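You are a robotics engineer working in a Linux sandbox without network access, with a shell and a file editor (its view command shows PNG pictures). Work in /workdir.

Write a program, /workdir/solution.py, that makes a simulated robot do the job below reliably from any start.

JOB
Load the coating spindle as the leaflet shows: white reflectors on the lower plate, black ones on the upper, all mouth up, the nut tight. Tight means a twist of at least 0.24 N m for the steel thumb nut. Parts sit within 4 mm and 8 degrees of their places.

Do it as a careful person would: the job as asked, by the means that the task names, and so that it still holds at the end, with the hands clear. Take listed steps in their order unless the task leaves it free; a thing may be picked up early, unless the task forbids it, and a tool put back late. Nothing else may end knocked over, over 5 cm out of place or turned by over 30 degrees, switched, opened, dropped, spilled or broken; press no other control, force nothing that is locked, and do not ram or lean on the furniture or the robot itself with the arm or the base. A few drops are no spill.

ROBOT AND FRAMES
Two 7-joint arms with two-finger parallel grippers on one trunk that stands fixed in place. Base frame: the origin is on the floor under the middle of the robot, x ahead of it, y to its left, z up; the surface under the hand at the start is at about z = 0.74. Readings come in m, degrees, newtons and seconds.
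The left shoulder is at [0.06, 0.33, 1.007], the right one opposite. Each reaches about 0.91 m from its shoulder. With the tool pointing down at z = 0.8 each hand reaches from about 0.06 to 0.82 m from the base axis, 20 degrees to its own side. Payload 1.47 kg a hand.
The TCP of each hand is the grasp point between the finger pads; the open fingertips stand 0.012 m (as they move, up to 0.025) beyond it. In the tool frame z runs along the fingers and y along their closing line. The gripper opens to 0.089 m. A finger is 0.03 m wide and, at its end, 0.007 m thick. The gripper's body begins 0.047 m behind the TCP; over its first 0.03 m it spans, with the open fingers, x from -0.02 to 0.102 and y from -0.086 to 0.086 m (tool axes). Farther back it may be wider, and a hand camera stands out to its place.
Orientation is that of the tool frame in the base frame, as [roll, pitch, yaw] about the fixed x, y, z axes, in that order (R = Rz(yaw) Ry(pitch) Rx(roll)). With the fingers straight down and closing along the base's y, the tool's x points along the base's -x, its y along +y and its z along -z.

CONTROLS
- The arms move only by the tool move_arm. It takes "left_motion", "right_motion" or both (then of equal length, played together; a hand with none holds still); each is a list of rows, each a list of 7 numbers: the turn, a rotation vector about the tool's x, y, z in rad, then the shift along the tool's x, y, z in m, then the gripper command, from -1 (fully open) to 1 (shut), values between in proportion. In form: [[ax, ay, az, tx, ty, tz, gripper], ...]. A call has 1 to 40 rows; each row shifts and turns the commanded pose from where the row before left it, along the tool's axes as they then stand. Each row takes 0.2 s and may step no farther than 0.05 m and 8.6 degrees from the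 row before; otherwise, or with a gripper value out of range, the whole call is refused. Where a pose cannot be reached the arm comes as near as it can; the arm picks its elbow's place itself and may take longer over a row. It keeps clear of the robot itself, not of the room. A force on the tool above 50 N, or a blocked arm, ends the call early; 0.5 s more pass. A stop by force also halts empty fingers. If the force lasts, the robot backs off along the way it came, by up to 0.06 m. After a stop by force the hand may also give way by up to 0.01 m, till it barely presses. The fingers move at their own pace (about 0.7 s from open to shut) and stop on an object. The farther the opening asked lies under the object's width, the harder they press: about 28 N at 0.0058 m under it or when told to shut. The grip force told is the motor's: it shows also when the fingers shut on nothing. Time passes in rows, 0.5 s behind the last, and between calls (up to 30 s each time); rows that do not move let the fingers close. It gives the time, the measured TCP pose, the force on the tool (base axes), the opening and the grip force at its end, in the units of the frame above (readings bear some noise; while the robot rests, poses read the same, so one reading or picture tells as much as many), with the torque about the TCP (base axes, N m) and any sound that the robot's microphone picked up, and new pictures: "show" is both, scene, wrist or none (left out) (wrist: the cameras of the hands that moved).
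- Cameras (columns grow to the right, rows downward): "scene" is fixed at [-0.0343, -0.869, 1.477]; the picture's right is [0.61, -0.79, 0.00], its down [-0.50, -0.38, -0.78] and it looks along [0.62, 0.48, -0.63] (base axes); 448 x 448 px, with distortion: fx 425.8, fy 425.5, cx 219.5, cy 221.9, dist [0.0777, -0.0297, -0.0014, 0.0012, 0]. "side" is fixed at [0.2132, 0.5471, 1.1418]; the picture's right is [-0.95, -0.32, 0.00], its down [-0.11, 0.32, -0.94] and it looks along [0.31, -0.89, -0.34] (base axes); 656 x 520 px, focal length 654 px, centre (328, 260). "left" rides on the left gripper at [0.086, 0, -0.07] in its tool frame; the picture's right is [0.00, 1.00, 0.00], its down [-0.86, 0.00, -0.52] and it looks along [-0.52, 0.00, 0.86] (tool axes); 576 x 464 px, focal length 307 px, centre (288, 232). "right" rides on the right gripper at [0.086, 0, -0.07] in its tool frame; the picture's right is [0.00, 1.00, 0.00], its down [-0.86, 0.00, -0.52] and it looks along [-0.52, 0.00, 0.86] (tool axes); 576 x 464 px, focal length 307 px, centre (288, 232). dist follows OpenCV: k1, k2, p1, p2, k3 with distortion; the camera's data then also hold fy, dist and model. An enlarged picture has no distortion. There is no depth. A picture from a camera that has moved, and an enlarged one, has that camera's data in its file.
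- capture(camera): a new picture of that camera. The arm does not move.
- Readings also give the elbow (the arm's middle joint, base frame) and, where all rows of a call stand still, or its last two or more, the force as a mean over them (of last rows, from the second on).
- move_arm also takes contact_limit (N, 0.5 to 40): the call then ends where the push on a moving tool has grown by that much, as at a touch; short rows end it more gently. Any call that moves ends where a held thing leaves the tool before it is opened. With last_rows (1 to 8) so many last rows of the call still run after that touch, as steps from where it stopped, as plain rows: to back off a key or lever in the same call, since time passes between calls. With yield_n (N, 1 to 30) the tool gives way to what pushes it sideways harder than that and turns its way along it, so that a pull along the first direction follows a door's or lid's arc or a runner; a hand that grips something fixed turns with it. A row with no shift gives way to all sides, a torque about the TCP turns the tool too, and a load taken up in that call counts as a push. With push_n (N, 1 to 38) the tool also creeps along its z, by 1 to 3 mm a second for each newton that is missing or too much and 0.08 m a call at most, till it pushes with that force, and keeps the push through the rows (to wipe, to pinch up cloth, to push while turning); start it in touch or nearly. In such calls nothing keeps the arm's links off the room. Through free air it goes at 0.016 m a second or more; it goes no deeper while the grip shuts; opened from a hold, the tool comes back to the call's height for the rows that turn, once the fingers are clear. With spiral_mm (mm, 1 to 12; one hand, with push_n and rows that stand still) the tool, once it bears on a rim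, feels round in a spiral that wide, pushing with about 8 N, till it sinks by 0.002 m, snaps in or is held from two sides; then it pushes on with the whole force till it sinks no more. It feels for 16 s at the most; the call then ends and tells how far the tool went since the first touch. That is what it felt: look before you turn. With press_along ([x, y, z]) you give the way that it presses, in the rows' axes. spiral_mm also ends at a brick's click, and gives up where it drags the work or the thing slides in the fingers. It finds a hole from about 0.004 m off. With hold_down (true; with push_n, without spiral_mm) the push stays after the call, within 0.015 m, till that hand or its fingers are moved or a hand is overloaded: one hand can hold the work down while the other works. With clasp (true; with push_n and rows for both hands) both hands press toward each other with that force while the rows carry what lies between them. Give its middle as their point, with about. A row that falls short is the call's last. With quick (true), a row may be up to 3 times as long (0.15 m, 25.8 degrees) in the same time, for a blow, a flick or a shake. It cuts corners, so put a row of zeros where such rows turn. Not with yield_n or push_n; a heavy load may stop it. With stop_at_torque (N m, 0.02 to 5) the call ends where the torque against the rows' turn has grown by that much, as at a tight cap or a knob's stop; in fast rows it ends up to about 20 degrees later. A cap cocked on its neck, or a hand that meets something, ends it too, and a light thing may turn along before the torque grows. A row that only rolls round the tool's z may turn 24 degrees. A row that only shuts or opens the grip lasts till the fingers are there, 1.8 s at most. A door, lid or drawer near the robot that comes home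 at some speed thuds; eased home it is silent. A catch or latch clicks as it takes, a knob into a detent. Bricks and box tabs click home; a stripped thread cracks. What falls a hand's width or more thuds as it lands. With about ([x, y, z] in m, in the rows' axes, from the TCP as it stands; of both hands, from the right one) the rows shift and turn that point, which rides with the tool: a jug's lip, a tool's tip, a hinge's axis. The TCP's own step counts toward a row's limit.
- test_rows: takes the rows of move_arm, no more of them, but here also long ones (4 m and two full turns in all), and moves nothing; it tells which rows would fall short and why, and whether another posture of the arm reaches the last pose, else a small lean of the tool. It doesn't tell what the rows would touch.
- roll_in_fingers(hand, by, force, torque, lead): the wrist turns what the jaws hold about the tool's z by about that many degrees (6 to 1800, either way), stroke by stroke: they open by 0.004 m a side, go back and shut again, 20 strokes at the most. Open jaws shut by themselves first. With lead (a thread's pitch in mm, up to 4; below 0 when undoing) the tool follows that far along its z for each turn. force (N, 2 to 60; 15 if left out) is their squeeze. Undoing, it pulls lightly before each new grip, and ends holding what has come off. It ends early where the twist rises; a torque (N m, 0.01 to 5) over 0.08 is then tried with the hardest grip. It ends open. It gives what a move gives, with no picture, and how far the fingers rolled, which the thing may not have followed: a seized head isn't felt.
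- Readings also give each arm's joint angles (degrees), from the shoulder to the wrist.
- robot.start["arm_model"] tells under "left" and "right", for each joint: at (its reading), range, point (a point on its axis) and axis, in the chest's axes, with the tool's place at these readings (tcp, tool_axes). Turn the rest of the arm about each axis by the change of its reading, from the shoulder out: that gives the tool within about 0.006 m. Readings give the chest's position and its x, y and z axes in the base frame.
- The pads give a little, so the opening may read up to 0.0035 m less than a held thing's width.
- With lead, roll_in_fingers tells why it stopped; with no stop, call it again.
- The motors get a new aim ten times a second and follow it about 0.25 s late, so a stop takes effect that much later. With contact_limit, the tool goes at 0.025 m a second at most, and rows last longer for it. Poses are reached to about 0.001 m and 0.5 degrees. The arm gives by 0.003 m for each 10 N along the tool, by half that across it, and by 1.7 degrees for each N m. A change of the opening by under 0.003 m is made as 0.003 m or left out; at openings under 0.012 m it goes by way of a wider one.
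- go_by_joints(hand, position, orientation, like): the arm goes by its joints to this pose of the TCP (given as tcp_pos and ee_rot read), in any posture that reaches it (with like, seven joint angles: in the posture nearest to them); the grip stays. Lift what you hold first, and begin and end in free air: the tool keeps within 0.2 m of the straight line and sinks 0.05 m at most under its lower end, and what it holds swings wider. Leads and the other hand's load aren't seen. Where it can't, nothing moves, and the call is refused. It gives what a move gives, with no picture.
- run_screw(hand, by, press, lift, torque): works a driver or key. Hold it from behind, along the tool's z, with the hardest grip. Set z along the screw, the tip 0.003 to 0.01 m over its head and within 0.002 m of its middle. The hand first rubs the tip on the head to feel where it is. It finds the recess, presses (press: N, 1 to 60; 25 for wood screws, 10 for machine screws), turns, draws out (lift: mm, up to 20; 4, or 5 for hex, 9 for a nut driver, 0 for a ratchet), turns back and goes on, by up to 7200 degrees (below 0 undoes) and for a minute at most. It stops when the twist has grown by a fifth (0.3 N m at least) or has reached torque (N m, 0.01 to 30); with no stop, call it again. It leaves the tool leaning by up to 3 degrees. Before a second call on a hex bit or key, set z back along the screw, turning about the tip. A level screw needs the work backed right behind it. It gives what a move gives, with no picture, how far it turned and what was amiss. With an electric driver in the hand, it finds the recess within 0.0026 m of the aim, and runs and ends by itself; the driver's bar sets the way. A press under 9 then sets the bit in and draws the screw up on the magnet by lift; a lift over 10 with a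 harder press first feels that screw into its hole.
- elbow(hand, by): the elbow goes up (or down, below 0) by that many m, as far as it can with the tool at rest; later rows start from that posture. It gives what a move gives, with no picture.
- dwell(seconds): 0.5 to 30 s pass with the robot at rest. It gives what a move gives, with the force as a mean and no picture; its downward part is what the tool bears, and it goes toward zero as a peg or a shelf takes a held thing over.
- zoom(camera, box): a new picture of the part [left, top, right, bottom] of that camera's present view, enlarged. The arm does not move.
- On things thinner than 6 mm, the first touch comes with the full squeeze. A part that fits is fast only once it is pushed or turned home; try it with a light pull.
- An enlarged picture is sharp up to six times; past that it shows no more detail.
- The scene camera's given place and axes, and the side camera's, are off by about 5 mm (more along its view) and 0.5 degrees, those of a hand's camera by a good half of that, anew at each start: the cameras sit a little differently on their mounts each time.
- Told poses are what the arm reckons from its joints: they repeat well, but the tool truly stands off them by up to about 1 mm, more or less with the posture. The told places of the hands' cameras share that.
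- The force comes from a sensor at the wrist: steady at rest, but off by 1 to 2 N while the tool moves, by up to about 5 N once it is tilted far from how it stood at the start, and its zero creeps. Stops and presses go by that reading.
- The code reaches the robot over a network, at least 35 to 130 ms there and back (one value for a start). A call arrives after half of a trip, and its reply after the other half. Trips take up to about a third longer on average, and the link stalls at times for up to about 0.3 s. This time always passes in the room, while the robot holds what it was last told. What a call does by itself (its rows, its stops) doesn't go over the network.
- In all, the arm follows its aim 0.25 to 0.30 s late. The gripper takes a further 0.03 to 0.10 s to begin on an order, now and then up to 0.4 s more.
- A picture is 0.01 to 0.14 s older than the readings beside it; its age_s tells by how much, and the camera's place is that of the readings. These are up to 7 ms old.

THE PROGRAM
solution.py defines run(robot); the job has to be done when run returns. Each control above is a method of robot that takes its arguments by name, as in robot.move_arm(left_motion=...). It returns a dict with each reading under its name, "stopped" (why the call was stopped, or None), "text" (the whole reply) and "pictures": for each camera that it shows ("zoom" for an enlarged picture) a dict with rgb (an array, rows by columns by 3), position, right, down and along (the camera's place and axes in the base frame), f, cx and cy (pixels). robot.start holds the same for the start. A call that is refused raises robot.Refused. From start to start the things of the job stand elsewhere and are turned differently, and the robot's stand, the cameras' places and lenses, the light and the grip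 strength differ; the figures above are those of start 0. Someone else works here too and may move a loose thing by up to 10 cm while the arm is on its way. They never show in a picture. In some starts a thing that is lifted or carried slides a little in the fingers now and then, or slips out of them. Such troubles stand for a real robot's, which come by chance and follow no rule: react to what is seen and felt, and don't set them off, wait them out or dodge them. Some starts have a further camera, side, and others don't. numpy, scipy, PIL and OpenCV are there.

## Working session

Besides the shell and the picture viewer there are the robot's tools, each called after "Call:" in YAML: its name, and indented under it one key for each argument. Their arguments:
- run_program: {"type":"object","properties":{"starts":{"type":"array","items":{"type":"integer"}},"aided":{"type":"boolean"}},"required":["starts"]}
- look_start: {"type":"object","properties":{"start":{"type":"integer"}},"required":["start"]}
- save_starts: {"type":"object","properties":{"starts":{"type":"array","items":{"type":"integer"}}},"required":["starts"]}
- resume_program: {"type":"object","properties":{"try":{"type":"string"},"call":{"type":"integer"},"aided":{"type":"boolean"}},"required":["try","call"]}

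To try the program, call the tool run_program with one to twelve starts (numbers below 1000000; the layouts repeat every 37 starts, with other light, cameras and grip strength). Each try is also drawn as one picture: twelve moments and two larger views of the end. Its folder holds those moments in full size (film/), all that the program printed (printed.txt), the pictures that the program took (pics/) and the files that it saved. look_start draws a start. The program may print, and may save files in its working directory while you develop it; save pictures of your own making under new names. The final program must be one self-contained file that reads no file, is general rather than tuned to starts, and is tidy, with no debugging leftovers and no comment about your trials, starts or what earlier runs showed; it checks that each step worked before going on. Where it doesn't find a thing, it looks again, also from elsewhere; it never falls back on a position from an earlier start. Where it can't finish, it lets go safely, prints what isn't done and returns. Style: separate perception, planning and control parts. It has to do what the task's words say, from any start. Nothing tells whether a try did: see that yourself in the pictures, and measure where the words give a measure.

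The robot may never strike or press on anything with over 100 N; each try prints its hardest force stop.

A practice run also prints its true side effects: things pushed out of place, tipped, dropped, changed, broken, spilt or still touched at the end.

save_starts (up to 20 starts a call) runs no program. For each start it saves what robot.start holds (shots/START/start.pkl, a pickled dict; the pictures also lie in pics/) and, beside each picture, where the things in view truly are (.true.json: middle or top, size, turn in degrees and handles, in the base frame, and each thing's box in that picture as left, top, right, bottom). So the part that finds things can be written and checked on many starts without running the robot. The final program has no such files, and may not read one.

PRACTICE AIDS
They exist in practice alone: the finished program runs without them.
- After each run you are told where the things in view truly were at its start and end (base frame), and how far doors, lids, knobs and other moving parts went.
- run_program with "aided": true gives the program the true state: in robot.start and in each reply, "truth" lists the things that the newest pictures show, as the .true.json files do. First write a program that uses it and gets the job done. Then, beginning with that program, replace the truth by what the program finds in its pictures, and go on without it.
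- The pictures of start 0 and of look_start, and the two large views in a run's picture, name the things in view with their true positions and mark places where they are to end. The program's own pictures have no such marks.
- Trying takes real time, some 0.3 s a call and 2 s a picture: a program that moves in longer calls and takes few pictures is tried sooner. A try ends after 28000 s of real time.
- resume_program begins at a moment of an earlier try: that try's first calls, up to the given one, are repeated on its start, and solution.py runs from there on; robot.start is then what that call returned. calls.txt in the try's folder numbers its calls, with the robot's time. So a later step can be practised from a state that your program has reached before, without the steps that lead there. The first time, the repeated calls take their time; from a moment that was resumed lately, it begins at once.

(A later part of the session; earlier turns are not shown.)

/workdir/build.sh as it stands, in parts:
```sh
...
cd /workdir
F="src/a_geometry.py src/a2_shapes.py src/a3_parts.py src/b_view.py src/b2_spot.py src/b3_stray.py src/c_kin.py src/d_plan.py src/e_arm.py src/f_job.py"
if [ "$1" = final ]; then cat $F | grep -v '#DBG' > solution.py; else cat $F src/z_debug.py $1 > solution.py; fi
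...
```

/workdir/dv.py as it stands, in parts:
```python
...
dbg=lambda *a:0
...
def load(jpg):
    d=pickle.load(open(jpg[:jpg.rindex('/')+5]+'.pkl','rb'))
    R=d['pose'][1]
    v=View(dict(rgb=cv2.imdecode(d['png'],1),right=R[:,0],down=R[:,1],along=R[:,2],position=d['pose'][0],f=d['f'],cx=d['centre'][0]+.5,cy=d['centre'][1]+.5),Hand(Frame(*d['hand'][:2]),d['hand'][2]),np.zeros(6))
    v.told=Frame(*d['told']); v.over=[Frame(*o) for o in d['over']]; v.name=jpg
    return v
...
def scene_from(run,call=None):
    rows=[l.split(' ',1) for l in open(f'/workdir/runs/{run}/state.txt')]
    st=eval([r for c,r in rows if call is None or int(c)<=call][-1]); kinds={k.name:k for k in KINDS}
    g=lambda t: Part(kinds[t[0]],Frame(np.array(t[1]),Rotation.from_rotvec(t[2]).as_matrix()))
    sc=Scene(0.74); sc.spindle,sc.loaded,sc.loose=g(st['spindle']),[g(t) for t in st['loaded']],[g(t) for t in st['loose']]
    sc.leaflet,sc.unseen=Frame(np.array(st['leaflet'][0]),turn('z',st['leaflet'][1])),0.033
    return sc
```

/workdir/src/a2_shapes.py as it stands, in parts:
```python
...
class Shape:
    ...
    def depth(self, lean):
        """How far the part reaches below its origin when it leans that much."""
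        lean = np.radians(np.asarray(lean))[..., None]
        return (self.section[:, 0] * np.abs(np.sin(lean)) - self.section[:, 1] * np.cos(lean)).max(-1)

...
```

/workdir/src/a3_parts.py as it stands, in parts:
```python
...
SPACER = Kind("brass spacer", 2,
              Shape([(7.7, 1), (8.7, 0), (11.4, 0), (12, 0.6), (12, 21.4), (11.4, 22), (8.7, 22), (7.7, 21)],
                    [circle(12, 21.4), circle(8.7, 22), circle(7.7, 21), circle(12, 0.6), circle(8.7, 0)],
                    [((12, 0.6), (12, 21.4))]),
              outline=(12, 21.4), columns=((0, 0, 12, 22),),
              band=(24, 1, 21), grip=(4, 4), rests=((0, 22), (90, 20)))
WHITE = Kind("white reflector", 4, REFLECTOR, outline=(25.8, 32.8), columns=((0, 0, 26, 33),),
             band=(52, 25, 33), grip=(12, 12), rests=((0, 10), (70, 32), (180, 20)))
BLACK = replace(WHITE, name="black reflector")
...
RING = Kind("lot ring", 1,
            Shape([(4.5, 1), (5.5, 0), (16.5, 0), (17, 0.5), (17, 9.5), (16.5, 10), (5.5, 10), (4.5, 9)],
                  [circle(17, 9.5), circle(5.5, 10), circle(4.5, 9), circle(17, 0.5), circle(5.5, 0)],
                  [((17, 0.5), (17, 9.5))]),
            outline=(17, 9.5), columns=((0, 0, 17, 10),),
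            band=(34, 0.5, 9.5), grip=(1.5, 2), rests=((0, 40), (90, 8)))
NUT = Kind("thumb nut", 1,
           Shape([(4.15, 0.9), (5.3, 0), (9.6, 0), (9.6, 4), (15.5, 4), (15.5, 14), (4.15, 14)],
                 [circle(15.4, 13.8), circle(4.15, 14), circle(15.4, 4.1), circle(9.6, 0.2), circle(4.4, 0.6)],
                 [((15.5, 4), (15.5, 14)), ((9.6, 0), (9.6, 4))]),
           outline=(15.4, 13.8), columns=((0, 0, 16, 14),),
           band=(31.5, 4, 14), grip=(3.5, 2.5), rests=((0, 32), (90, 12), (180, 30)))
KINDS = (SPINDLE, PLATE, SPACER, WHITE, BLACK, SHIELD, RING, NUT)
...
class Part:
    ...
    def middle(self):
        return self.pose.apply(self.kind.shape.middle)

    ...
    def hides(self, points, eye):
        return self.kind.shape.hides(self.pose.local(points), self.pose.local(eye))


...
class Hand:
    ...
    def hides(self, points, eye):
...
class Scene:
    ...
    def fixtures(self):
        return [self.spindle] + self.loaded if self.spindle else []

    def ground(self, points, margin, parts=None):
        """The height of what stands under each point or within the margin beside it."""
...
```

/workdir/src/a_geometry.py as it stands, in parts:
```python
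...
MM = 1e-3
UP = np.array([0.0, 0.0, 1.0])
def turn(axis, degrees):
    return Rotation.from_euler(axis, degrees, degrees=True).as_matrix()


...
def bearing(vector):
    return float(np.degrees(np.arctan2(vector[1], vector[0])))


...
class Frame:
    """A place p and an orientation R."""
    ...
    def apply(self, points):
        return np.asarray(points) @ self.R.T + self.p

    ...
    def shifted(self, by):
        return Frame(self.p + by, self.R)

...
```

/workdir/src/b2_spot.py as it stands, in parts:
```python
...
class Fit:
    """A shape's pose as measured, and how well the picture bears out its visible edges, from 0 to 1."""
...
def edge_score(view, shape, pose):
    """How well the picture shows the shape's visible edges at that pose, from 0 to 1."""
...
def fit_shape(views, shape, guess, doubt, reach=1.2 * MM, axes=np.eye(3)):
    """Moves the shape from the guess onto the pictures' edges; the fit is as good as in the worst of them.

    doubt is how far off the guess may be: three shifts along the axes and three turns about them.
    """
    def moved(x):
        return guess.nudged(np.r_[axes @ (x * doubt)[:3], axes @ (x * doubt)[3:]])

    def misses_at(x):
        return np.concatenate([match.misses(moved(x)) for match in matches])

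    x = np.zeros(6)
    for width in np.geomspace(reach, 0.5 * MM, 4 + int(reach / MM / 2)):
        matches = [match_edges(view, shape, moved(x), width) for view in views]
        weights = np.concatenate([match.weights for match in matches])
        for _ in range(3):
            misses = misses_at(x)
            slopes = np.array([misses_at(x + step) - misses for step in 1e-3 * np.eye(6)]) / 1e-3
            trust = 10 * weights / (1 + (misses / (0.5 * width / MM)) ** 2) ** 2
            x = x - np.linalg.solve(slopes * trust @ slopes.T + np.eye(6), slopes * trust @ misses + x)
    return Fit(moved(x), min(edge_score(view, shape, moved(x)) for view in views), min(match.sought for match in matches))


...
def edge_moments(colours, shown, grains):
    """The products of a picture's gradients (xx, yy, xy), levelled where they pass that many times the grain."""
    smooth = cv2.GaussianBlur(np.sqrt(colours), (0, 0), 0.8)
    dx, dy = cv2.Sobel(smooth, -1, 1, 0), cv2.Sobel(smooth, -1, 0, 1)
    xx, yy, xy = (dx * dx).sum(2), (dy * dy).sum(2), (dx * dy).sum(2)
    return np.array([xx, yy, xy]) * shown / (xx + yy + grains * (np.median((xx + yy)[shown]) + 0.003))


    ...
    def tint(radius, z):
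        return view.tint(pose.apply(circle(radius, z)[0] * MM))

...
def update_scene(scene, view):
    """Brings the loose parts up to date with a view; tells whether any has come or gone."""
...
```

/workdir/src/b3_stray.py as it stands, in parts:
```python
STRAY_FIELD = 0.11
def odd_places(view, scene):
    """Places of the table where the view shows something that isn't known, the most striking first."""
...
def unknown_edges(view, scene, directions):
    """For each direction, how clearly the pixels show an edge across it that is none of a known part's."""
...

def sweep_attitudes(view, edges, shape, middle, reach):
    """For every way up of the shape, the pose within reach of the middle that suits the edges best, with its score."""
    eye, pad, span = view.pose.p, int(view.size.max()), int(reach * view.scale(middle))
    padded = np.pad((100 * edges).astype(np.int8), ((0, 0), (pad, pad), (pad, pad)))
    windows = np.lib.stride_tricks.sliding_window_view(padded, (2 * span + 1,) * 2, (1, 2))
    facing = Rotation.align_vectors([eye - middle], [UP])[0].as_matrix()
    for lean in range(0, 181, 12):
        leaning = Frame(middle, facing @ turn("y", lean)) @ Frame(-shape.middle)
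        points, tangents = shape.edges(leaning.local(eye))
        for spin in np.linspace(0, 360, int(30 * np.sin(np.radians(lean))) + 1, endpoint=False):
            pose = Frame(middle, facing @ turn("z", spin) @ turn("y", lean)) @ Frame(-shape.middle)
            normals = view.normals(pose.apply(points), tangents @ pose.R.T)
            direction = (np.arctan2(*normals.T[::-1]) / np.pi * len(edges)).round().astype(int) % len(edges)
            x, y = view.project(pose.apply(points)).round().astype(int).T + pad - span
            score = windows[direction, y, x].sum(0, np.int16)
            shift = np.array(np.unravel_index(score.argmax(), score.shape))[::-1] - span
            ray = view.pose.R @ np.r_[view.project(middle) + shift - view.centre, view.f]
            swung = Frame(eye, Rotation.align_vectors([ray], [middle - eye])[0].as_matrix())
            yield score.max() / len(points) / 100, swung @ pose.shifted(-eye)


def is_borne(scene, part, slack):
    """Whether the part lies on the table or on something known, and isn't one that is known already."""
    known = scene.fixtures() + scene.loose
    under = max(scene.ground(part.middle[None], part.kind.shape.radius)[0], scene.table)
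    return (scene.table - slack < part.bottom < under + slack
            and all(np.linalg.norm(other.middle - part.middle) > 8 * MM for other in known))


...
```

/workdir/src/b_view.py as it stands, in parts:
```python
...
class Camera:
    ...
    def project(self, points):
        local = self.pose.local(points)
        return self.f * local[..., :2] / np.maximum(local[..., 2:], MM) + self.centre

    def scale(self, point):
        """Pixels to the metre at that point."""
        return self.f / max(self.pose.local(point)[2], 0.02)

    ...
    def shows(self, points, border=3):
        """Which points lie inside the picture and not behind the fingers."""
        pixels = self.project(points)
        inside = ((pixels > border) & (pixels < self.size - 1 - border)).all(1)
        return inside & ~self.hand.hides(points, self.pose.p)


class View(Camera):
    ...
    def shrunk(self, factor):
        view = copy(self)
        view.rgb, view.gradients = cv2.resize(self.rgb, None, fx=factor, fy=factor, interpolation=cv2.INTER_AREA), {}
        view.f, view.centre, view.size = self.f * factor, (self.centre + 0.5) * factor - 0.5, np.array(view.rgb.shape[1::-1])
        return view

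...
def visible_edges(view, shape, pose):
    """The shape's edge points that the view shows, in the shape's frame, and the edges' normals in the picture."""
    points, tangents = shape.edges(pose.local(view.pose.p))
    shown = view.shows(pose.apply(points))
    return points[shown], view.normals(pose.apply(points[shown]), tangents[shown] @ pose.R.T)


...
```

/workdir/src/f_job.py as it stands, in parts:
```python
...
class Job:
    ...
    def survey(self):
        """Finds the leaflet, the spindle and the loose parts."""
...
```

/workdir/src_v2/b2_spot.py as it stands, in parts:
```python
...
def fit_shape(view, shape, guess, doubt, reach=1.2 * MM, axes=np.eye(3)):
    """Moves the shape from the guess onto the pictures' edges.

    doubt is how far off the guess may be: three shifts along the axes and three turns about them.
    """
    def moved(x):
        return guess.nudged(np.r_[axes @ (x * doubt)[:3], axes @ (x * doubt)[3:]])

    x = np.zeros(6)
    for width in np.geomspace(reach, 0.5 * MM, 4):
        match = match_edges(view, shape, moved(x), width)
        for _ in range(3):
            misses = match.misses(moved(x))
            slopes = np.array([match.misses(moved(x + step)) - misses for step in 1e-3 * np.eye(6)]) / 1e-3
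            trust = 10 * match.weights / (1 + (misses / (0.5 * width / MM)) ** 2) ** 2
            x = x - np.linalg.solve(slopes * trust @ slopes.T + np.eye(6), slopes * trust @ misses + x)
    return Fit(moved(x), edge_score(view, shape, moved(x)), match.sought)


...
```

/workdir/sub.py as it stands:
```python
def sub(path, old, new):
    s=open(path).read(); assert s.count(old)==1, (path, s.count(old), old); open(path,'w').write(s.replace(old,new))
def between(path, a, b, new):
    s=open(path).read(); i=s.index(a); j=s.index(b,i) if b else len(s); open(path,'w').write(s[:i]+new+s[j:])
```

```bash
cd /workdir; python3 - <<'E'
from sub import *
between('src/b3_stray.py','def sweep_attitudes',None,'''def is_borne(scene, kind, middles, lean, slack):
    """Whether such a part with its middle at these points lies on the table, and whether on or against other things."""
    bottoms = middles[:, 2] - kind.shape.depth(lean) - kind.shape.middle[2] * np.cos(np.radians(lean))
    on_table = (np.abs(bottoms - scene.table) < slack) & any(abs(lean - rest) < 6 for rest, _ in kind.rests)
    on_things = (bottoms > scene.table - slack) & (bottoms < scene.ground(middles, kind.shape.radius) + slack)
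    return on_table, on_things


def sweep(views, scene, kind, middles, slack):
    """Tries such a part every way up at each of the middles; gives the best place for each way up, best first."""
    shape, centre, pad = kind.round_shape, middles.mean(0), 400
    ways_up = [(lean, spin) for lean in range(0, 181, 10)
               for spin in np.linspace(0, 360, int(32 * np.sin(np.radians(lean))) + 1, endpoint=False)]
    poses = [Frame(centre, turn("yz", way_up)) @ Frame(-shape.middle) for way_up in ways_up]
    borne = {lean: is_borne(scene, kind, middles, lean, slack) for lean in range(0, 181, 10)}
    scores = np.array([np.select(borne[lean], [0.02, 0], -np.inf) for lean, _ in ways_up], np.float32)
    for view in views:
        view = view.shrunk(min(18 / shape.radius / view.scale(centre), 1))
        edges = np.pad((100 * unknown_edges(view, scene, 8)).astype(np.int8), ((0, 0), (pad, pad), (pad, pad)))
        shifts = (view.project(middles) - view.project(centre)).round().astype(int)
        corner, shifts = shifts.min(0) + pad, shifts - shifts.min(0)
        windows = np.lib.stride_tricks.sliding_window_view(edges, shifts.max(0)[::-1] + 1, (1, 2))
        for pose, score in zip(poses, scores):
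            points, normals = visible_edges(view, shape, pose)
            if len(points) > 20 and score.max() > -np.inf:
                direction = (np.arctan2(*normals.T[::-1]) / np.pi * len(edges)).round().astype(int) % len(edges)
                x, y = (view.project(pose.apply(points)).round().astype(int) + corner).T
                sums = windows[direction, y, x].sum(0, np.int16)
                score += sums[shifts[:, 1], shifts[:, 0]] / (100 * len(points) * len(views))
    found = [Part(kind, pose.shifted(middles[score.argmax()] - centre), score.max()) for pose, score in zip(poses, scores)]
    return sorted(found, key=lambda part: -part.score)


def lattice(centre, axes, reach, step):
    """Points a step apart round the centre, out to the reach along each of the axes."""
    steps = [np.arange(-int(each / step), int(each / step) + 1) * step for each in reach]
    return centre + np.stack(np.meshgrid(*steps), -1).reshape(-1, 3) @ axes


def has_colour(view, kind, pose):
    brightness, yellowness = view.tint(pose.apply(0.8 * (kind.shape.points - kind.shape.middle) + kind.shape.middle))
    if kind in (SPACER, RING):
        return yellowness > 0.4
    return yellowness < 0.4 and (brightness < -0.35 if kind is BLACK else brightness > -0.7 or kind is not WHITE)


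def fit_stray(views, kind, guess):
    """A part that may lie any way up, near the guess."""
    return fit_shape(views, kind.round_shape, guess, np.r_[[5 * MM] * 3, [0.15] * 3], kind.shape.radius / 8)


def suspects(view, scene, kind, place):
    """What may be such a part near the place, any way up and at any height, as far as one view tells."""
    eye, radius, found = view.pose.p, kind.shape.radius, []
    top = max(scene.ground(place[None], STRAY_FIELD / 2)[0], scene.table) + min(radius, 0.03)
    height = scene.table + kind.shape.middle[2]
    while height < top:
        centre = place + (eye - place) * (height - place[2]) / (eye[2] - place[2])
        middles = lattice(centre, np.eye(3), (0.8 * STRAY_FIELD, 0.8 * STRAY_FIELD, 0), radius / 12)
        found += sweep([view], scene, kind, middles, 0.02)[:30]
        height += 0.08 * (eye[2] - height)
    kept = []
    for part in sorted(found, key=lambda each: -each.score):
        pixel = view.project(part.middle)
        apart = all(np.linalg.norm(pixel - view.project(other.middle)) > radius * view.scale(place) / 2 for other in kept)
        if apart and part.score > 0.3 and has_colour(view, kind, part.pose):
            kept.append(part)
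    return kept[:3]


def confirm(views, scene, suspect):
    """The part that the views together show at about the place of a suspect from the first of them; or None."""
    kind, radius, parts = suspect.kind, suspect.kind.shape.radius, []
    axes = Rotation.align_vectors([views[0].pose.p - suspect.middle], [UP])[0].as_matrix().T
    middles = lattice(suspect.middle, axes, (0.7 * radius, 0.7 * radius, 0.035), radius / 10)
    for guess in sweep(views, scene, kind, middles, 6 * MM)[:5]:
        fit = fit_stray(views, kind, guess.pose)
        part = Part(kind, fit.pose, fit.score)
        dbg("      stray", kind.name, guess.score, part.middle * 1000, part.pose.lean, bearing(part.pose.R[:, 2]), fit.score) #DBG
        known = any(np.linalg.norm(other.middle - part.middle) < 8 * MM for other in scene.fixtures() + scene.loose)
        if fit.score > 0.3 and not known and has_colour(views[0], kind, fit.pose):
            parts.append(part)
    return max(parts, key=lambda part: part.score, default=None)
''')
sub('src/b_view.py','x) for x' if 0 else '''    """Moves the shape from the guess onto the pictures' edges; the fit is as good as in the worst of them.
''','''    """Moves the shape from the guess onto the pictures' edges.
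''') if 0 else None
sub('src/b2_spot.py','''    """Moves the shape from the guess onto the pictures' edges; the fit is as good as in the worst of them.
''','''    """Moves the shape from the guess onto the pictures' edges.
''')
sub('src/b2_spot.py','''    return Fit(moved(x), min(edge_score(view, shape, moved(x)) for view in views), min(match.sought for match in matches))''',
'''    return Fit(moved(x), np.mean([edge_score(view, shape, moved(x)) for view in views]), sum(m.sought for m in matches))''')
E
cat > t_s.py <<'E'
from dv import *
import time,dv
sc=scene_from('022_start12')
for f in sorted(glob.glob('runs/022_start12/v0[345]*survey.jpg')):
    v=load(f); t=time.time(); update_scene(sc,v); print(f[-15:],np.array(odd_places(v,sc))[:8,:2].ravel()*1000 if odd_places(v,sc) else '',round(time.time()-t,1))
print([(p.kind.name,(p.pose.p*1000).round()[:2]) for p in sc.loose])
ims=[]
S=lambda p: p and (round(float(p.score),2),(p.middle*1000).round(1),round(p.pose.lean),round(bearing(p.pose.R[:,2])))
for kind,pat,place in ((NUT,'steel',[.497,-.531,.74]),(WHITE,'white',[.582,-.416,.78])):
    V=[load(f).shrunk(0.55) for f in sorted(glob.glob(f'runs/022_start12/v*zoom_{pat}*.jpg'))]
    for i,v in enumerate(V):
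        t=time.time(); sus=suspects(v,sc,kind,np.array(place))
        print(v.name[-28:],round(time.time()-t,1),[S(p) for p in sus])
        for s in sus:
            t=time.time(); p=confirm((V[i:]+V[:i])[:3],sc,s); print('     ',round(time.time()-t,1),S(p))
E
python3 t_s.py
```

```text
v036_survey.jpg [ 183.75 -662.19  500.   -543.44  427.5  -483.44  121.25 -629.69  188.75 -482.19  491.25 -753.44  467.5  -684.69  558.75 -988.44] 1.9
v038_survey.jpg [ 497.22 -540.18  778.47 -388.93  679.72 -467.68  805.97 -965.18  788.47 -598.93  695.97 -322.68  959.72 -633.93] 1.7
v039_survey.jpg [ 693.67 -142.48  776.17 -382.48  692.42 -222.48  967.42  -59.98  699.92 -369.98  792.42 -174.98  789.92 -601.23] 2.0
v040_survey.jpg [ 695.85 -145.36  700.85 -372.86  967.1   -61.61  790.85 -179.11  778.35 -256.61  842.1   215.89  843.35 -130.36  769.6   215.89] 2.0
v041_survey.jpg [ 393.51 -156.23  177.26  -84.98  176.01  -27.48  176.01   95.02  688.51  206.27  261.01 -287.48  536.01  196.27  616.01   23.77] 1.9
v042_survey.jpg [ 499.23 -545.06  182.98 -452.56  691.73 -146.31  416.73 -180.06  431.73 -377.56  690.48 -226.31  706.73 -423.81  779.23 -381.31] 2.2
v045_survey.jpg [ 500.23 -528.46  430.23 -377.21  702.73 -374.71  775.23 -432.21  775.23 -362.21  486.48 -753.46  790.23 -597.21  787.73 -193.46] 1.9
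v048_survey.jpg [ 695.37 -146.54  574.12 -490.29  417.87 -179.04  489.12 -511.54  772.87 -382.79  771.62 -447.79  702.87 -441.54  694.12 -224.04] 2.0
v050_survey.jpg [ 110.36 -471.88  504.11 -540.63   76.61 -379.38   32.86 -491.88  107.86 -328.13  169.11 -461.88   80.36 -281.88  414.11 -180.63] 2.0
[('black reflector', array([ 460., -722.])), ('black reflector', array([ 727., -394.])), ('lot ring', array([ 675., -208.])), ('tier plate', array([798., -33.])), ('shield disc', array([401.,  10.])), ('brass spacer', array([ 678., -134.])), ('white reflector', array([ 393., -155.])), ('black reflector', array([ 409., -351.])), ('black reflector', array([ 437., -484.]))]
037_zoom_steel_thumb_nut.jpg 1.7 [(0.55, array([ 496.5, -531.5,  747. ]), 90, -22), (0.41, array([ 448. , -513.9,  774.2]), 60, 116), (0.38, array([ 459.6, -515.2,  774.2]), 70, 151)]
      1.3 (0.37, array([ 497.5, -531.3,  755.2]), 90, -27)
      1.4 None
      1.4 None
044_zoom_steel_thumb_nut.jpg 1.5 [(0.5, array([ 498.3, -536. ,  747. ]), 90, -22), (0.36, array([ 506.3, -521.6,  774.2]), 90, -76), (0.31, array([ 439.1, -491.9,  774.2]), 110, 93)]
      1.3 (0.36, array([ 497.6, -530.9,  754.9]), 89, -27)
      1.3 None
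      1.4 (0.3, array([ 438. , -494.5,  768.4]), 19, -46)
047_zoom_steel_thumb_nut.jpg 1.8 [(0.47, array([ 493.5, -532.5,  747. ]), 90, -33), (0.44, array([ 502.6, -536.4,  747. ]), 0, 0), (0.33, array([ 427.6, -506.7,  747. ]), 80, -90)]
      1.3 (0.38, array([ 497.6, -531.1,  754.8]), 89, -27)
      1.3 (0.38, array([ 497.5, -531.2,  754.8]), 89, -27)
      1.4 None
052_zoom_steel_thumb_nut.jpg 1.5 [(0.52, array([ 491.3, -518.9,  774.2]), 90, 153), (0.4, array([ 505.9, -542.4,  747. ]), 90, 120), (0.38, array([ 486.1, -525.4,  774.2]), 90, -153)]
      1.4 (0.32, array([ 496.9, -530.6,  754.1]), 93, -25)
      1.3 (0.4, array([ 497.8, -531. ,  754.5]), 89, -27)
      1.4 (0.32, array([ 497.7, -530.4,  753.1]), 92, -28)
zoom_white_raw_reflector.jpg 6.3 [(0.55, array([ 579. , -412.8,  807.3]), 20, 98), (0.42, array([ 588.3, -407.4,  756.5]), 30, -90), (0.4, array([ 572.6, -417.3,  783. ]), 30, 22)]
      2.2 (0.69, array([ 582.5, -416.3,  793.7]), 21, 111)
      2.2 (0.68, array([ 582.4, -416.3,  793.6]), 21, 112)
      2.1 (0.68, array([ 582.4, -416.3,  793.6]), 21, 111)
zoom_white_raw_reflector.jpg 7.2 [(0.53, array([ 584.1, -414.4,  782.9]), 20, 98), (0.46, array([ 582. , -401.5,  782.9]), 160, -98)]
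      2.2 (0.69, array([ 582.4, -416.3,  793.5]), 21, 112)
      2.2 (0.68, array([ 582.6, -416.2,  793.4]), 21, 114)
zoom_white_raw_reflector.jpg 6.6 [(0.58, array([ 581.7, -407.5,  807.2]), 20, 98), (0.51, array([ 581.7, -420.5,  807.2]), 60, 90), (0.5, array([ 567.1, -445.6,  756.5]), 40, 34)]
      2.3 (0.7, array([ 582.3, -416.2,  793.9]), 21, 112)
      2.3 (0.7, array([ 582.4, -416.2,  793.8]), 21, 112)
      2.2 None
zoom_white_raw_reflector.jpg 6.7 [(0.53, array([ 570.9, -412.6,  807.3]), 20, 98), (0.42, array([ 586. , -410.5,  807.3]), 60, 167), (0.4, array([ 607.6, -414. ,  756.5]), 10, -120)]
      2.2 (0.7, array([ 582.8, -416.3,  793.2]), 21, 113)
      2.2 (0.69, array([ 582.8, -416.3,  793.2]), 21, 114)
      2.2 (0.36, array([ 584.3, -417.8,  785.6]), 28, 114)
```

```bash
cd /workdir; cat > t_s2.py <<'E'
from dv import *
import time,dv
sc=scene_from('022_start12')
V=[load(f) for f in sorted(glob.glob('runs/022_start12/v0[345]*survey.jpg'))]
for v in V: update_scene(sc,v)
S=lambda p: p and f"{p.score:.2f}@{p.middle[0]*1000:.0f},{p.middle[1]*1000:.0f},{p.middle[2]*1000:.0f}/{p.pose.lean:.0f}"
places=lattice(np.array([.55,-.45,.74]),np.eye(3),(.31,.46,0),.15)
kind={k.name.split()[int(sys.argv[2])]:k for k in KINDS[1:]}[sys.argv[1]]
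for pl in places:
    vs=sorted([v for v in V if v.shows(lattice(pl,np.eye(3),(.07,.07,0),.069)).all()],key=lambda v:np.linalg.norm(v.pose.p-pl))
    print(pl[:2],[[S(p) for p in suspects(v,sc,kind,pl)] for v in vs[:2]],flush=True)
E
(time python3 t_s2.py nut 1 > p1.txt) 2>&1 | grep real & python3 t_s2.py white 0 > p2.txt; wait; cat p1.txt p2.txt
```

```text
real	1m30.219s
[ 0.25 -0.9 ] []
[ 0.4 -0.9] []
[ 0.55 -0.9 ] []
[ 0.7 -0.9] []
[ 0.85 -0.9 ] []
[ 0.25 -0.75] []
[ 0.4  -0.75] [['0.34@489,-759,747/90', '0.32@482,-743,747/70', '0.31@485,-715,747/70']]
[ 0.55 -0.75] [['0.39@634,-679,747/90', '0.32@488,-719,747/90', '0.32@492,-706,747/80']]
[ 0.7  -0.75] [[]]
[ 0.85 -0.75] []
[ 0.25 -0.6 ] [['0.58@177,-591,747/90', '0.57@169,-597,747/90', '0.41@185,-593,747/90']]
[ 0.4 -0.6] [['0.38@432,-525,747/90', '0.38@453,-513,747/70', '0.37@444,-516,747/80'], ['0.37@491,-534,747/90', '0.32@458,-511,747/80', '0.31@404,-512,747/90']]
[ 0.55 -0.6 ] [['0.49@505,-537,747/90', '0.38@492,-532,747/90', '0.33@495,-541,747/90']]
[ 0.7 -0.6] [['0.52@787,-575,747/90', '0.44@787,-522,747/90', '0.41@787,-585,747/90']]
[ 0.85 -0.6 ] [['0.70@916,-585,774/90', '0.70@907,-585,747/90', '0.68@900,-590,822/90']]
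[ 0.25 -0.45] [['0.42@192,-460,747/90', '0.35@186,-467,747/90', '0.34@186,-486,747/90']]
[ 0.4  -0.45] [['0.36@481,-519,774/90', '0.36@444,-504,747/90', '0.36@452,-508,747/80']]
[ 0.55 -0.45] [['0.51@494,-532,747/90', '0.47@570,-383,747/80', '0.42@562,-392,747/80'], ['0.52@540,-387,747/60', '0.50@603,-426,747/30', '0.48@625,-467,747/100']]
[ 0.7  -0.45] [['0.49@784,-535,747/70', '0.43@767,-384,799/70', '0.41@784,-483,747/70']]
[ 0.85 -0.45] [['0.67@801,-377,747/70', '0.64@804,-439,774/70', '0.60@800,-435,747/110'], ['0.64@800,-430,747/110', '0.63@811,-546,799/30', '0.61@804,-440,774/70']]
[ 0.25 -0.3 ] [['0.39@175,-266,747/90', '0.38@175,-333,747/90', '0.34@176,-232,747/90']]
[ 0.4 -0.3] [['0.32@450,-372,747/90', '0.30@439,-375,774/90']]
[ 0.55 -0.3 ] [['0.45@581,-386,774/90', '0.42@570,-391,774/90', '0.41@594,-387,774/90']]
[ 0.7 -0.3] [['0.53@787,-300,774/90', '0.51@789,-346,747/90', '0.49@790,-292,774/100'], ['0.42@785,-270,747/70', '0.41@784,-288,747/70', '0.40@611,-316,747/70']]
[ 0.85 -0.3 ] [['0.69@800,-377,747/70', '0.60@844,-379,799/70', '0.58@797,-358,774/70']]
[ 0.25 -0.15] []
[ 0.4  -0.15] [['0.40@419,-172,747/50', '0.40@399,-189,747/70', '0.39@410,-169,747/20']]
[ 0.55 -0.15] [[]]
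[ 0.7  -0.15] [['0.47@745,-92,747/70', '0.45@760,-102,747/70', '0.44@771,-107,747/70']]
[ 0.85 -0.15] [['0.61@893,-224,774/90', '0.59@899,-234,747/90', '0.58@883,-227,747/80'], ['0.61@877,-196,747/70', '0.59@822,-212,747/110', '0.56@815,-173,747/70']]
[ 0.25 -0.  ] [['0.34@182,-68,747/90']]
[ 0.4 -0. ] [['0.33@405,6,747/0']]
[ 0.55 -0.  ] [['0.31@626,-73,747/90']]
[ 0.7 -0. ] [['0.35@723,-3,747/90', '0.33@721,-61,747/90', '0.33@731,-67,747/90'], ['0.39@754,-80,747/120', '0.39@726,-5,747/80', '0.39@740,-87,747/130']]
[ 0.85 -0.  ] []
[ 0.25 -0.9 ] []
[ 0.4 -0.9] []
[ 0.55 -0.9 ] []
[ 0.7 -0.9] []
[ 0.85 -0.9 ] []
[ 0.25 -0.75] []
[ 0.4  -0.75] [[]]
[ 0.55 -0.75] [['0.30@494,-739,756/70', '0.30@497,-692,756/80']]
[ 0.7  -0.75] [[]]
[ 0.85 -0.75] []
[ 0.25 -0.6 ] [['0.47@176,-607,756/70', '0.45@185,-577,756/70', '0.35@174,-586,756/70']]
[ 0.4 -0.6] [['0.34@442,-515,756/50', '0.30@485,-534,756/70'], []]
[ 0.55 -0.6 ] [[]]
[ 0.7 -0.6] [['0.59@783,-538,756/90', '0.36@781,-571,756/80', '0.34@787,-551,756/70']]
[ 0.85 -0.6 ] [['0.57@888,-614,830/80', '0.57@919,-584,756/90', '0.55@905,-611,783/80']]
[ 0.25 -0.45] [['0.57@206,-494,756/70']]
[ 0.4  -0.45] [['0.34@481,-508,783/160', '0.31@428,-459,756/30', '0.31@441,-371,756/70']]
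[ 0.55 -0.45] [['0.55@584,-413,783/30', '0.51@582,-400,783/40'], ['0.52@589,-420,783/20', '0.45@623,-423,756/170', '0.43@597,-418,756/20']]
[ 0.7  -0.45] [['0.48@778,-536,756/70', '0.46@759,-370,783/70', '0.44@781,-441,756/70']]
[ 0.85 -0.45] [['0.61@782,-418,756/70', '0.56@808,-423,756/100', '0.55@801,-424,807/100'], ['0.60@807,-534,756/110', '0.56@857,-402,756/70', '0.55@858,-584,850/110']]
[ 0.25 -0.3 ] [['0.43@257,-219,756/70', '0.36@210,-254,756/70']]
[ 0.4 -0.3] [[]]
[ 0.55 -0.3 ] [['0.31@606,-379,756/90', '0.31@583,-300,783/90', '0.30@576,-386,756/80']]
[ 0.7 -0.3] [['0.52@772,-370,783/90', '0.51@777,-278,756/90', '0.49@649,-224,783/80'], ['0.53@776,-256,756/70', '0.49@772,-362,756/70', '0.46@743,-356,807/70']]
[ 0.85 -0.3 ] [['0.56@780,-260,756/70', '0.53@857,-235,870/50', '0.53@801,-239,807/100']]
[ 0.25 -0.15] []
[ 0.4  -0.15] [['0.35@406,-188,783/50', '0.34@421,-170,783/60', '0.34@398,-161,756/180']]
[ 0.55 -0.15] [['0.32@497,-77,756/70', '0.31@487,-83,756/70']]
[ 0.7  -0.15] [['0.53@776,-217,756/70', '0.48@755,-118,756/70', '0.43@781,-129,756/70']]
[ 0.85 -0.15] [['0.58@856,-203,830/90', '0.58@813,-203,756/90', '0.55@905,-156,756/70'], ['0.55@901,-139,756/70', '0.54@865,-231,851/40', '0.54@774,-243,756/70']]
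[ 0.25 -0.  ] [[]]
[ 0.4 -0. ] [[]]
[ 0.55 -0.  ] [['0.46@613,-84,756/70']]
[ 0.7 -0. ] [['0.34@719,20,756/90', '0.34@743,-60,756/90', '0.32@752,-75,756/90'], ['0.42@781,-94,756/120', '0.41@765,-89,756/120', '0.35@705,-68,756/60']]
[ 0.85 -0.  ] []
```

```bash
cd /workdir; cat > t_s3.py <<'E'
from dv import *
import time,dv
sc=scene_from('022_start12')
V=[load(f) for f in sorted(glob.glob('runs/022_start12/v0[345]*survey.jpg'))]
for v in V: update_scene(sc,v)
cell=1.25*MM
grid=np.stack(np.meshgrid(np.arange(0.22,1.0,cell),np.arange(-0.95,0.25,cell),[sc.table+0.005]),-1)[:,:,0]
tot=0;cnt=0;col=0
for v in V[:6]:
    t=time.time()
    colours=cv2.remap(cv2.GaussianBlur(v.rgb.astype(np.float32),(0,0),0.5),v.project(grid).astype(np.float32),None,cv2.INTER_LINEAR,borderMode=cv2.BORDER_REPLICATE)
    c=grid[2::4,2::4]; pts=c.reshape(-1,3); sh=v.shows(pts); 
    sh[sh]=~sc.hides(pts[sh],v.pose.p,sc.fixtures()+sc.loose,4*MM)
    shown=cv2.resize(sh.reshape(c.shape[:2]).astype(np.float32),grid.shape[1::-1])>0.99
    xx,yy,xy=(cv2.GaussianBlur(m,(0,0),7) for m in edge_moments(colours,shown,30))
    un=xx+yy-np.hypot(xx-yy,2*xy); tot=tot+un*shown; cnt=cnt+shown; col=col+colours*shown[...,None]
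    print(time.time()-t)
un=tot/np.maximum(cnt,1)
pk=(un>0.03)&(un==cv2.dilate(un,np.ones((41,41))))
print([(round(u,2),(g[:2]*1000).round()) for u,g in sorted(zip(un[pk],grid[pk]),key=lambda a:-a[0])])
a=cv2.applyColorMap((un/0.2*255).clip(0,255).astype(np.uint8),cv2.COLORMAP_INFERNO); b=(col/np.maximum(cnt,1)[...,None])[...,::-1].astype(np.uint8)
cv2.imwrite('m.png',np.hstack([a,b])[::-1])
E
python3 t_s3.py
```

```text
0.10544562339782715
0.10255885124206543
0.10908007621765137
0.11040997505187988
0.10800552368164062
0.11280989646911621
[(np.float64(0.63), array([ 499., -540.])), (np.float64(0.21), array([ 416., -183.])), (np.float64(0.2), array([ 695., -148.])), (np.float64(0.19), array([ 775., -385.])), (np.float64(0.15), array([ 751., -426.])), (np.float64(0.15), array([ 439., -376.])), (np.float64(0.13), array([ 793., -179.])), (np.float64(0.11), array([ 793., -599.])), (np.float64(0.11), array([413.,  -9.])), (np.float64(0.11), array([ 495., -751.])), (np.float64(0.1), array([ 468., -683.])), (np.float64(0.1), array([418.,  39.])), (np.float64(0.09), array([ 405., -293.])), (np.float64(0.09), array([ 694., -229.])), (np.float64(0.08), array([ 683., -478.])), (np.float64(0.08), array([ 703., -364.])), (np.float64(0.07), array([960., -63.])), (np.float64(0.06), array([768., 212.])), (np.float64(0.06), array([688., 201.])), (np.float64(0.06), array([ 945., -158.])), (np.float64(0.06), array([ 376., -538.])), (np.float64(0.06), array([615.,  21.])), (np.float64(0.06), array([896., -18.])), (np.float64(0.06), array([836., 212.])), (np.float64(0.06), array([ 426., -446.])), (np.float64(0.06), array([504.,  85.])), (np.float64(0.06), array([ 261., -285.])), (np.float64(0.05), array([ 760., -950.])), (np.float64(0.05), array([729., 201.])), (np.float64(0.05), array([ 863.,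 -129.])), (np.float64(0.05), array([751.,  60.])), (np.float64(0.05), array([714.,  20.])), (np.float64(0.05), array([ 285., -690.])), (np.float64(0.05), array([536., 192.])), (np.float64(0.05), array([ 410., -736.])), (np.float64(0.05), array([ 366., -493.])), (np.float64(0.05), array([ 548., -463.])), (np.float64(0.05), array([541.,  34.])), (np.float64(0.05), array([ 954., -633.])), (np.float64(0.05), array([483., 212.])), (np.float64(0.05), array([ 906., -739.])), (np.float64(0.05), array([ 534., -940.])), (np.float64(0.05), array([ 751., -113.])), (np.float64(0.05), array([ 348., -360.])), (np.float64(0.05), array([ 575., -714.])), (np.float64(0.05), array([ 691., -888.])), (np.float64(0.05), array([ 373., -109.])), (np.float64(0.05), array([ 441., -799.])), (np.float64(0.05), array([371., 140.])), (np.float64(0.05), array([ 526., -288.])), (np.float64(0.05), array([ 470., -908.])), (np.float64(0.05), array([635., 242.])), (np.float64(0.05), array([ 775., -255.])), (np.float64(0.05), array([ 590., -801.])), (np.float64(0.05), array([ 829., -635.])), (np.float64(0.05), array([ 433., -876.])), (np.float64(0.05), array([434., 105.])), (np.float64(0.04), array([ 814., -730.])), (np.float64(0.04), array([ 859., -770.])), (np.float64(0.04), array([ 533., -863.])), (np.float64(0.04), array([ 651., -686.])), (np.float64(0.04), array([ 806., -876.])), (np.float64(0.04), array([570., 131.])), (np.float64(0.04), array([ 523., -323.])), (np.float64(0.04), array([ 353., -323.])), (np.float64(0.04), array([600., 239.])), (np.float64(0.04), array([ 728., -911.])), (np.float64(0.04), array([ 436., -839.])), (np.float64(0.04), array([ 779., -720.])), (np.float64(0.04), array([ 548., -250.])), (np.float64(0.04), array([334.,  76.])), (np.float64(0.04), array([560., -16.])), (np.float64(0.04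), array([ 650., -290.])), (np.float64(0.04), array([ 344., -766.])), (np.float64(0.04), array([ 731., -874.])), (np.float64(0.04), array([820.,  59.])), (np.float64(0.04), array([ 370., -583.])), (np.float64(0.04), array([296., -50.])), (np.float64(0.04), array([685., 141.])), (np.float64(0.04), array([ 733., -758.])), (np.float64(0.04), array([ 883., -704.])), (np.float64(0.04), array([ 479., -604.])), (np.float64(0.04), array([ 610., -254.])), (np.float64(0.04), array([ 648., -859.])), (np.float64(0.04), array([848., 156.])), (np.float64(0.04), array([ 529., -179.])), (np.float64(0.04), array([768., 139.])), (np.float64(0.04), array([ 521., -825.])), (np.float64(0.04), array([501., -39.])), (np.float64(0.04), array([ 684., -825.])), (np.float64(0.04), array([ 700., -950.])), (np.float64(0.04), array([ 520., -424.])), (np.float64(0.04), array([591., -84.])), (np.float64(0.04), array([ 813., -673.])), (np.float64(0.04), array([ 310., -641.])), (np.float64(0.04), array([ 661., -793.])), (np.float64(0.04), array([ 690., -678.])), (np.float64(0.04), array([ 304., -420.])), (np.float64(0.04), array([ 590., -548.])), (np.float64(0.04), array([ 386., -828.])), (np.float64(0.04), array([ 523., -125.])), (np.float64(0.04), array([283.,   7.])), (np.float64(0.04), array([ 650., -621.])), (np.float64(0.04), array([526., -78.])), (np.float64(0.04), array([814., 121.])), (np.float64(0.04), array([ 303., -539.])), (np.float64(0.03), array([ 591., -944.])), (np.float64(0.03), array([ 639., -909.])), (np.float64(0.03), array([ 586., -904.])), (np.float64(0.03), array([ 286., -489.])), (np.float64(0.03), array([628., 144.])), (np.float64(0.03), array([704., -45.])), (np.float64(0.03), array([ 316., -145.])), (np.float64(0.03), array([455., 152.])), (np.float64(0.03), array([ 590., -619.])),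 (np.float64(0.03), array([ 863., -831.])), (np.float64(0.03), array([231., -48.]))]
```

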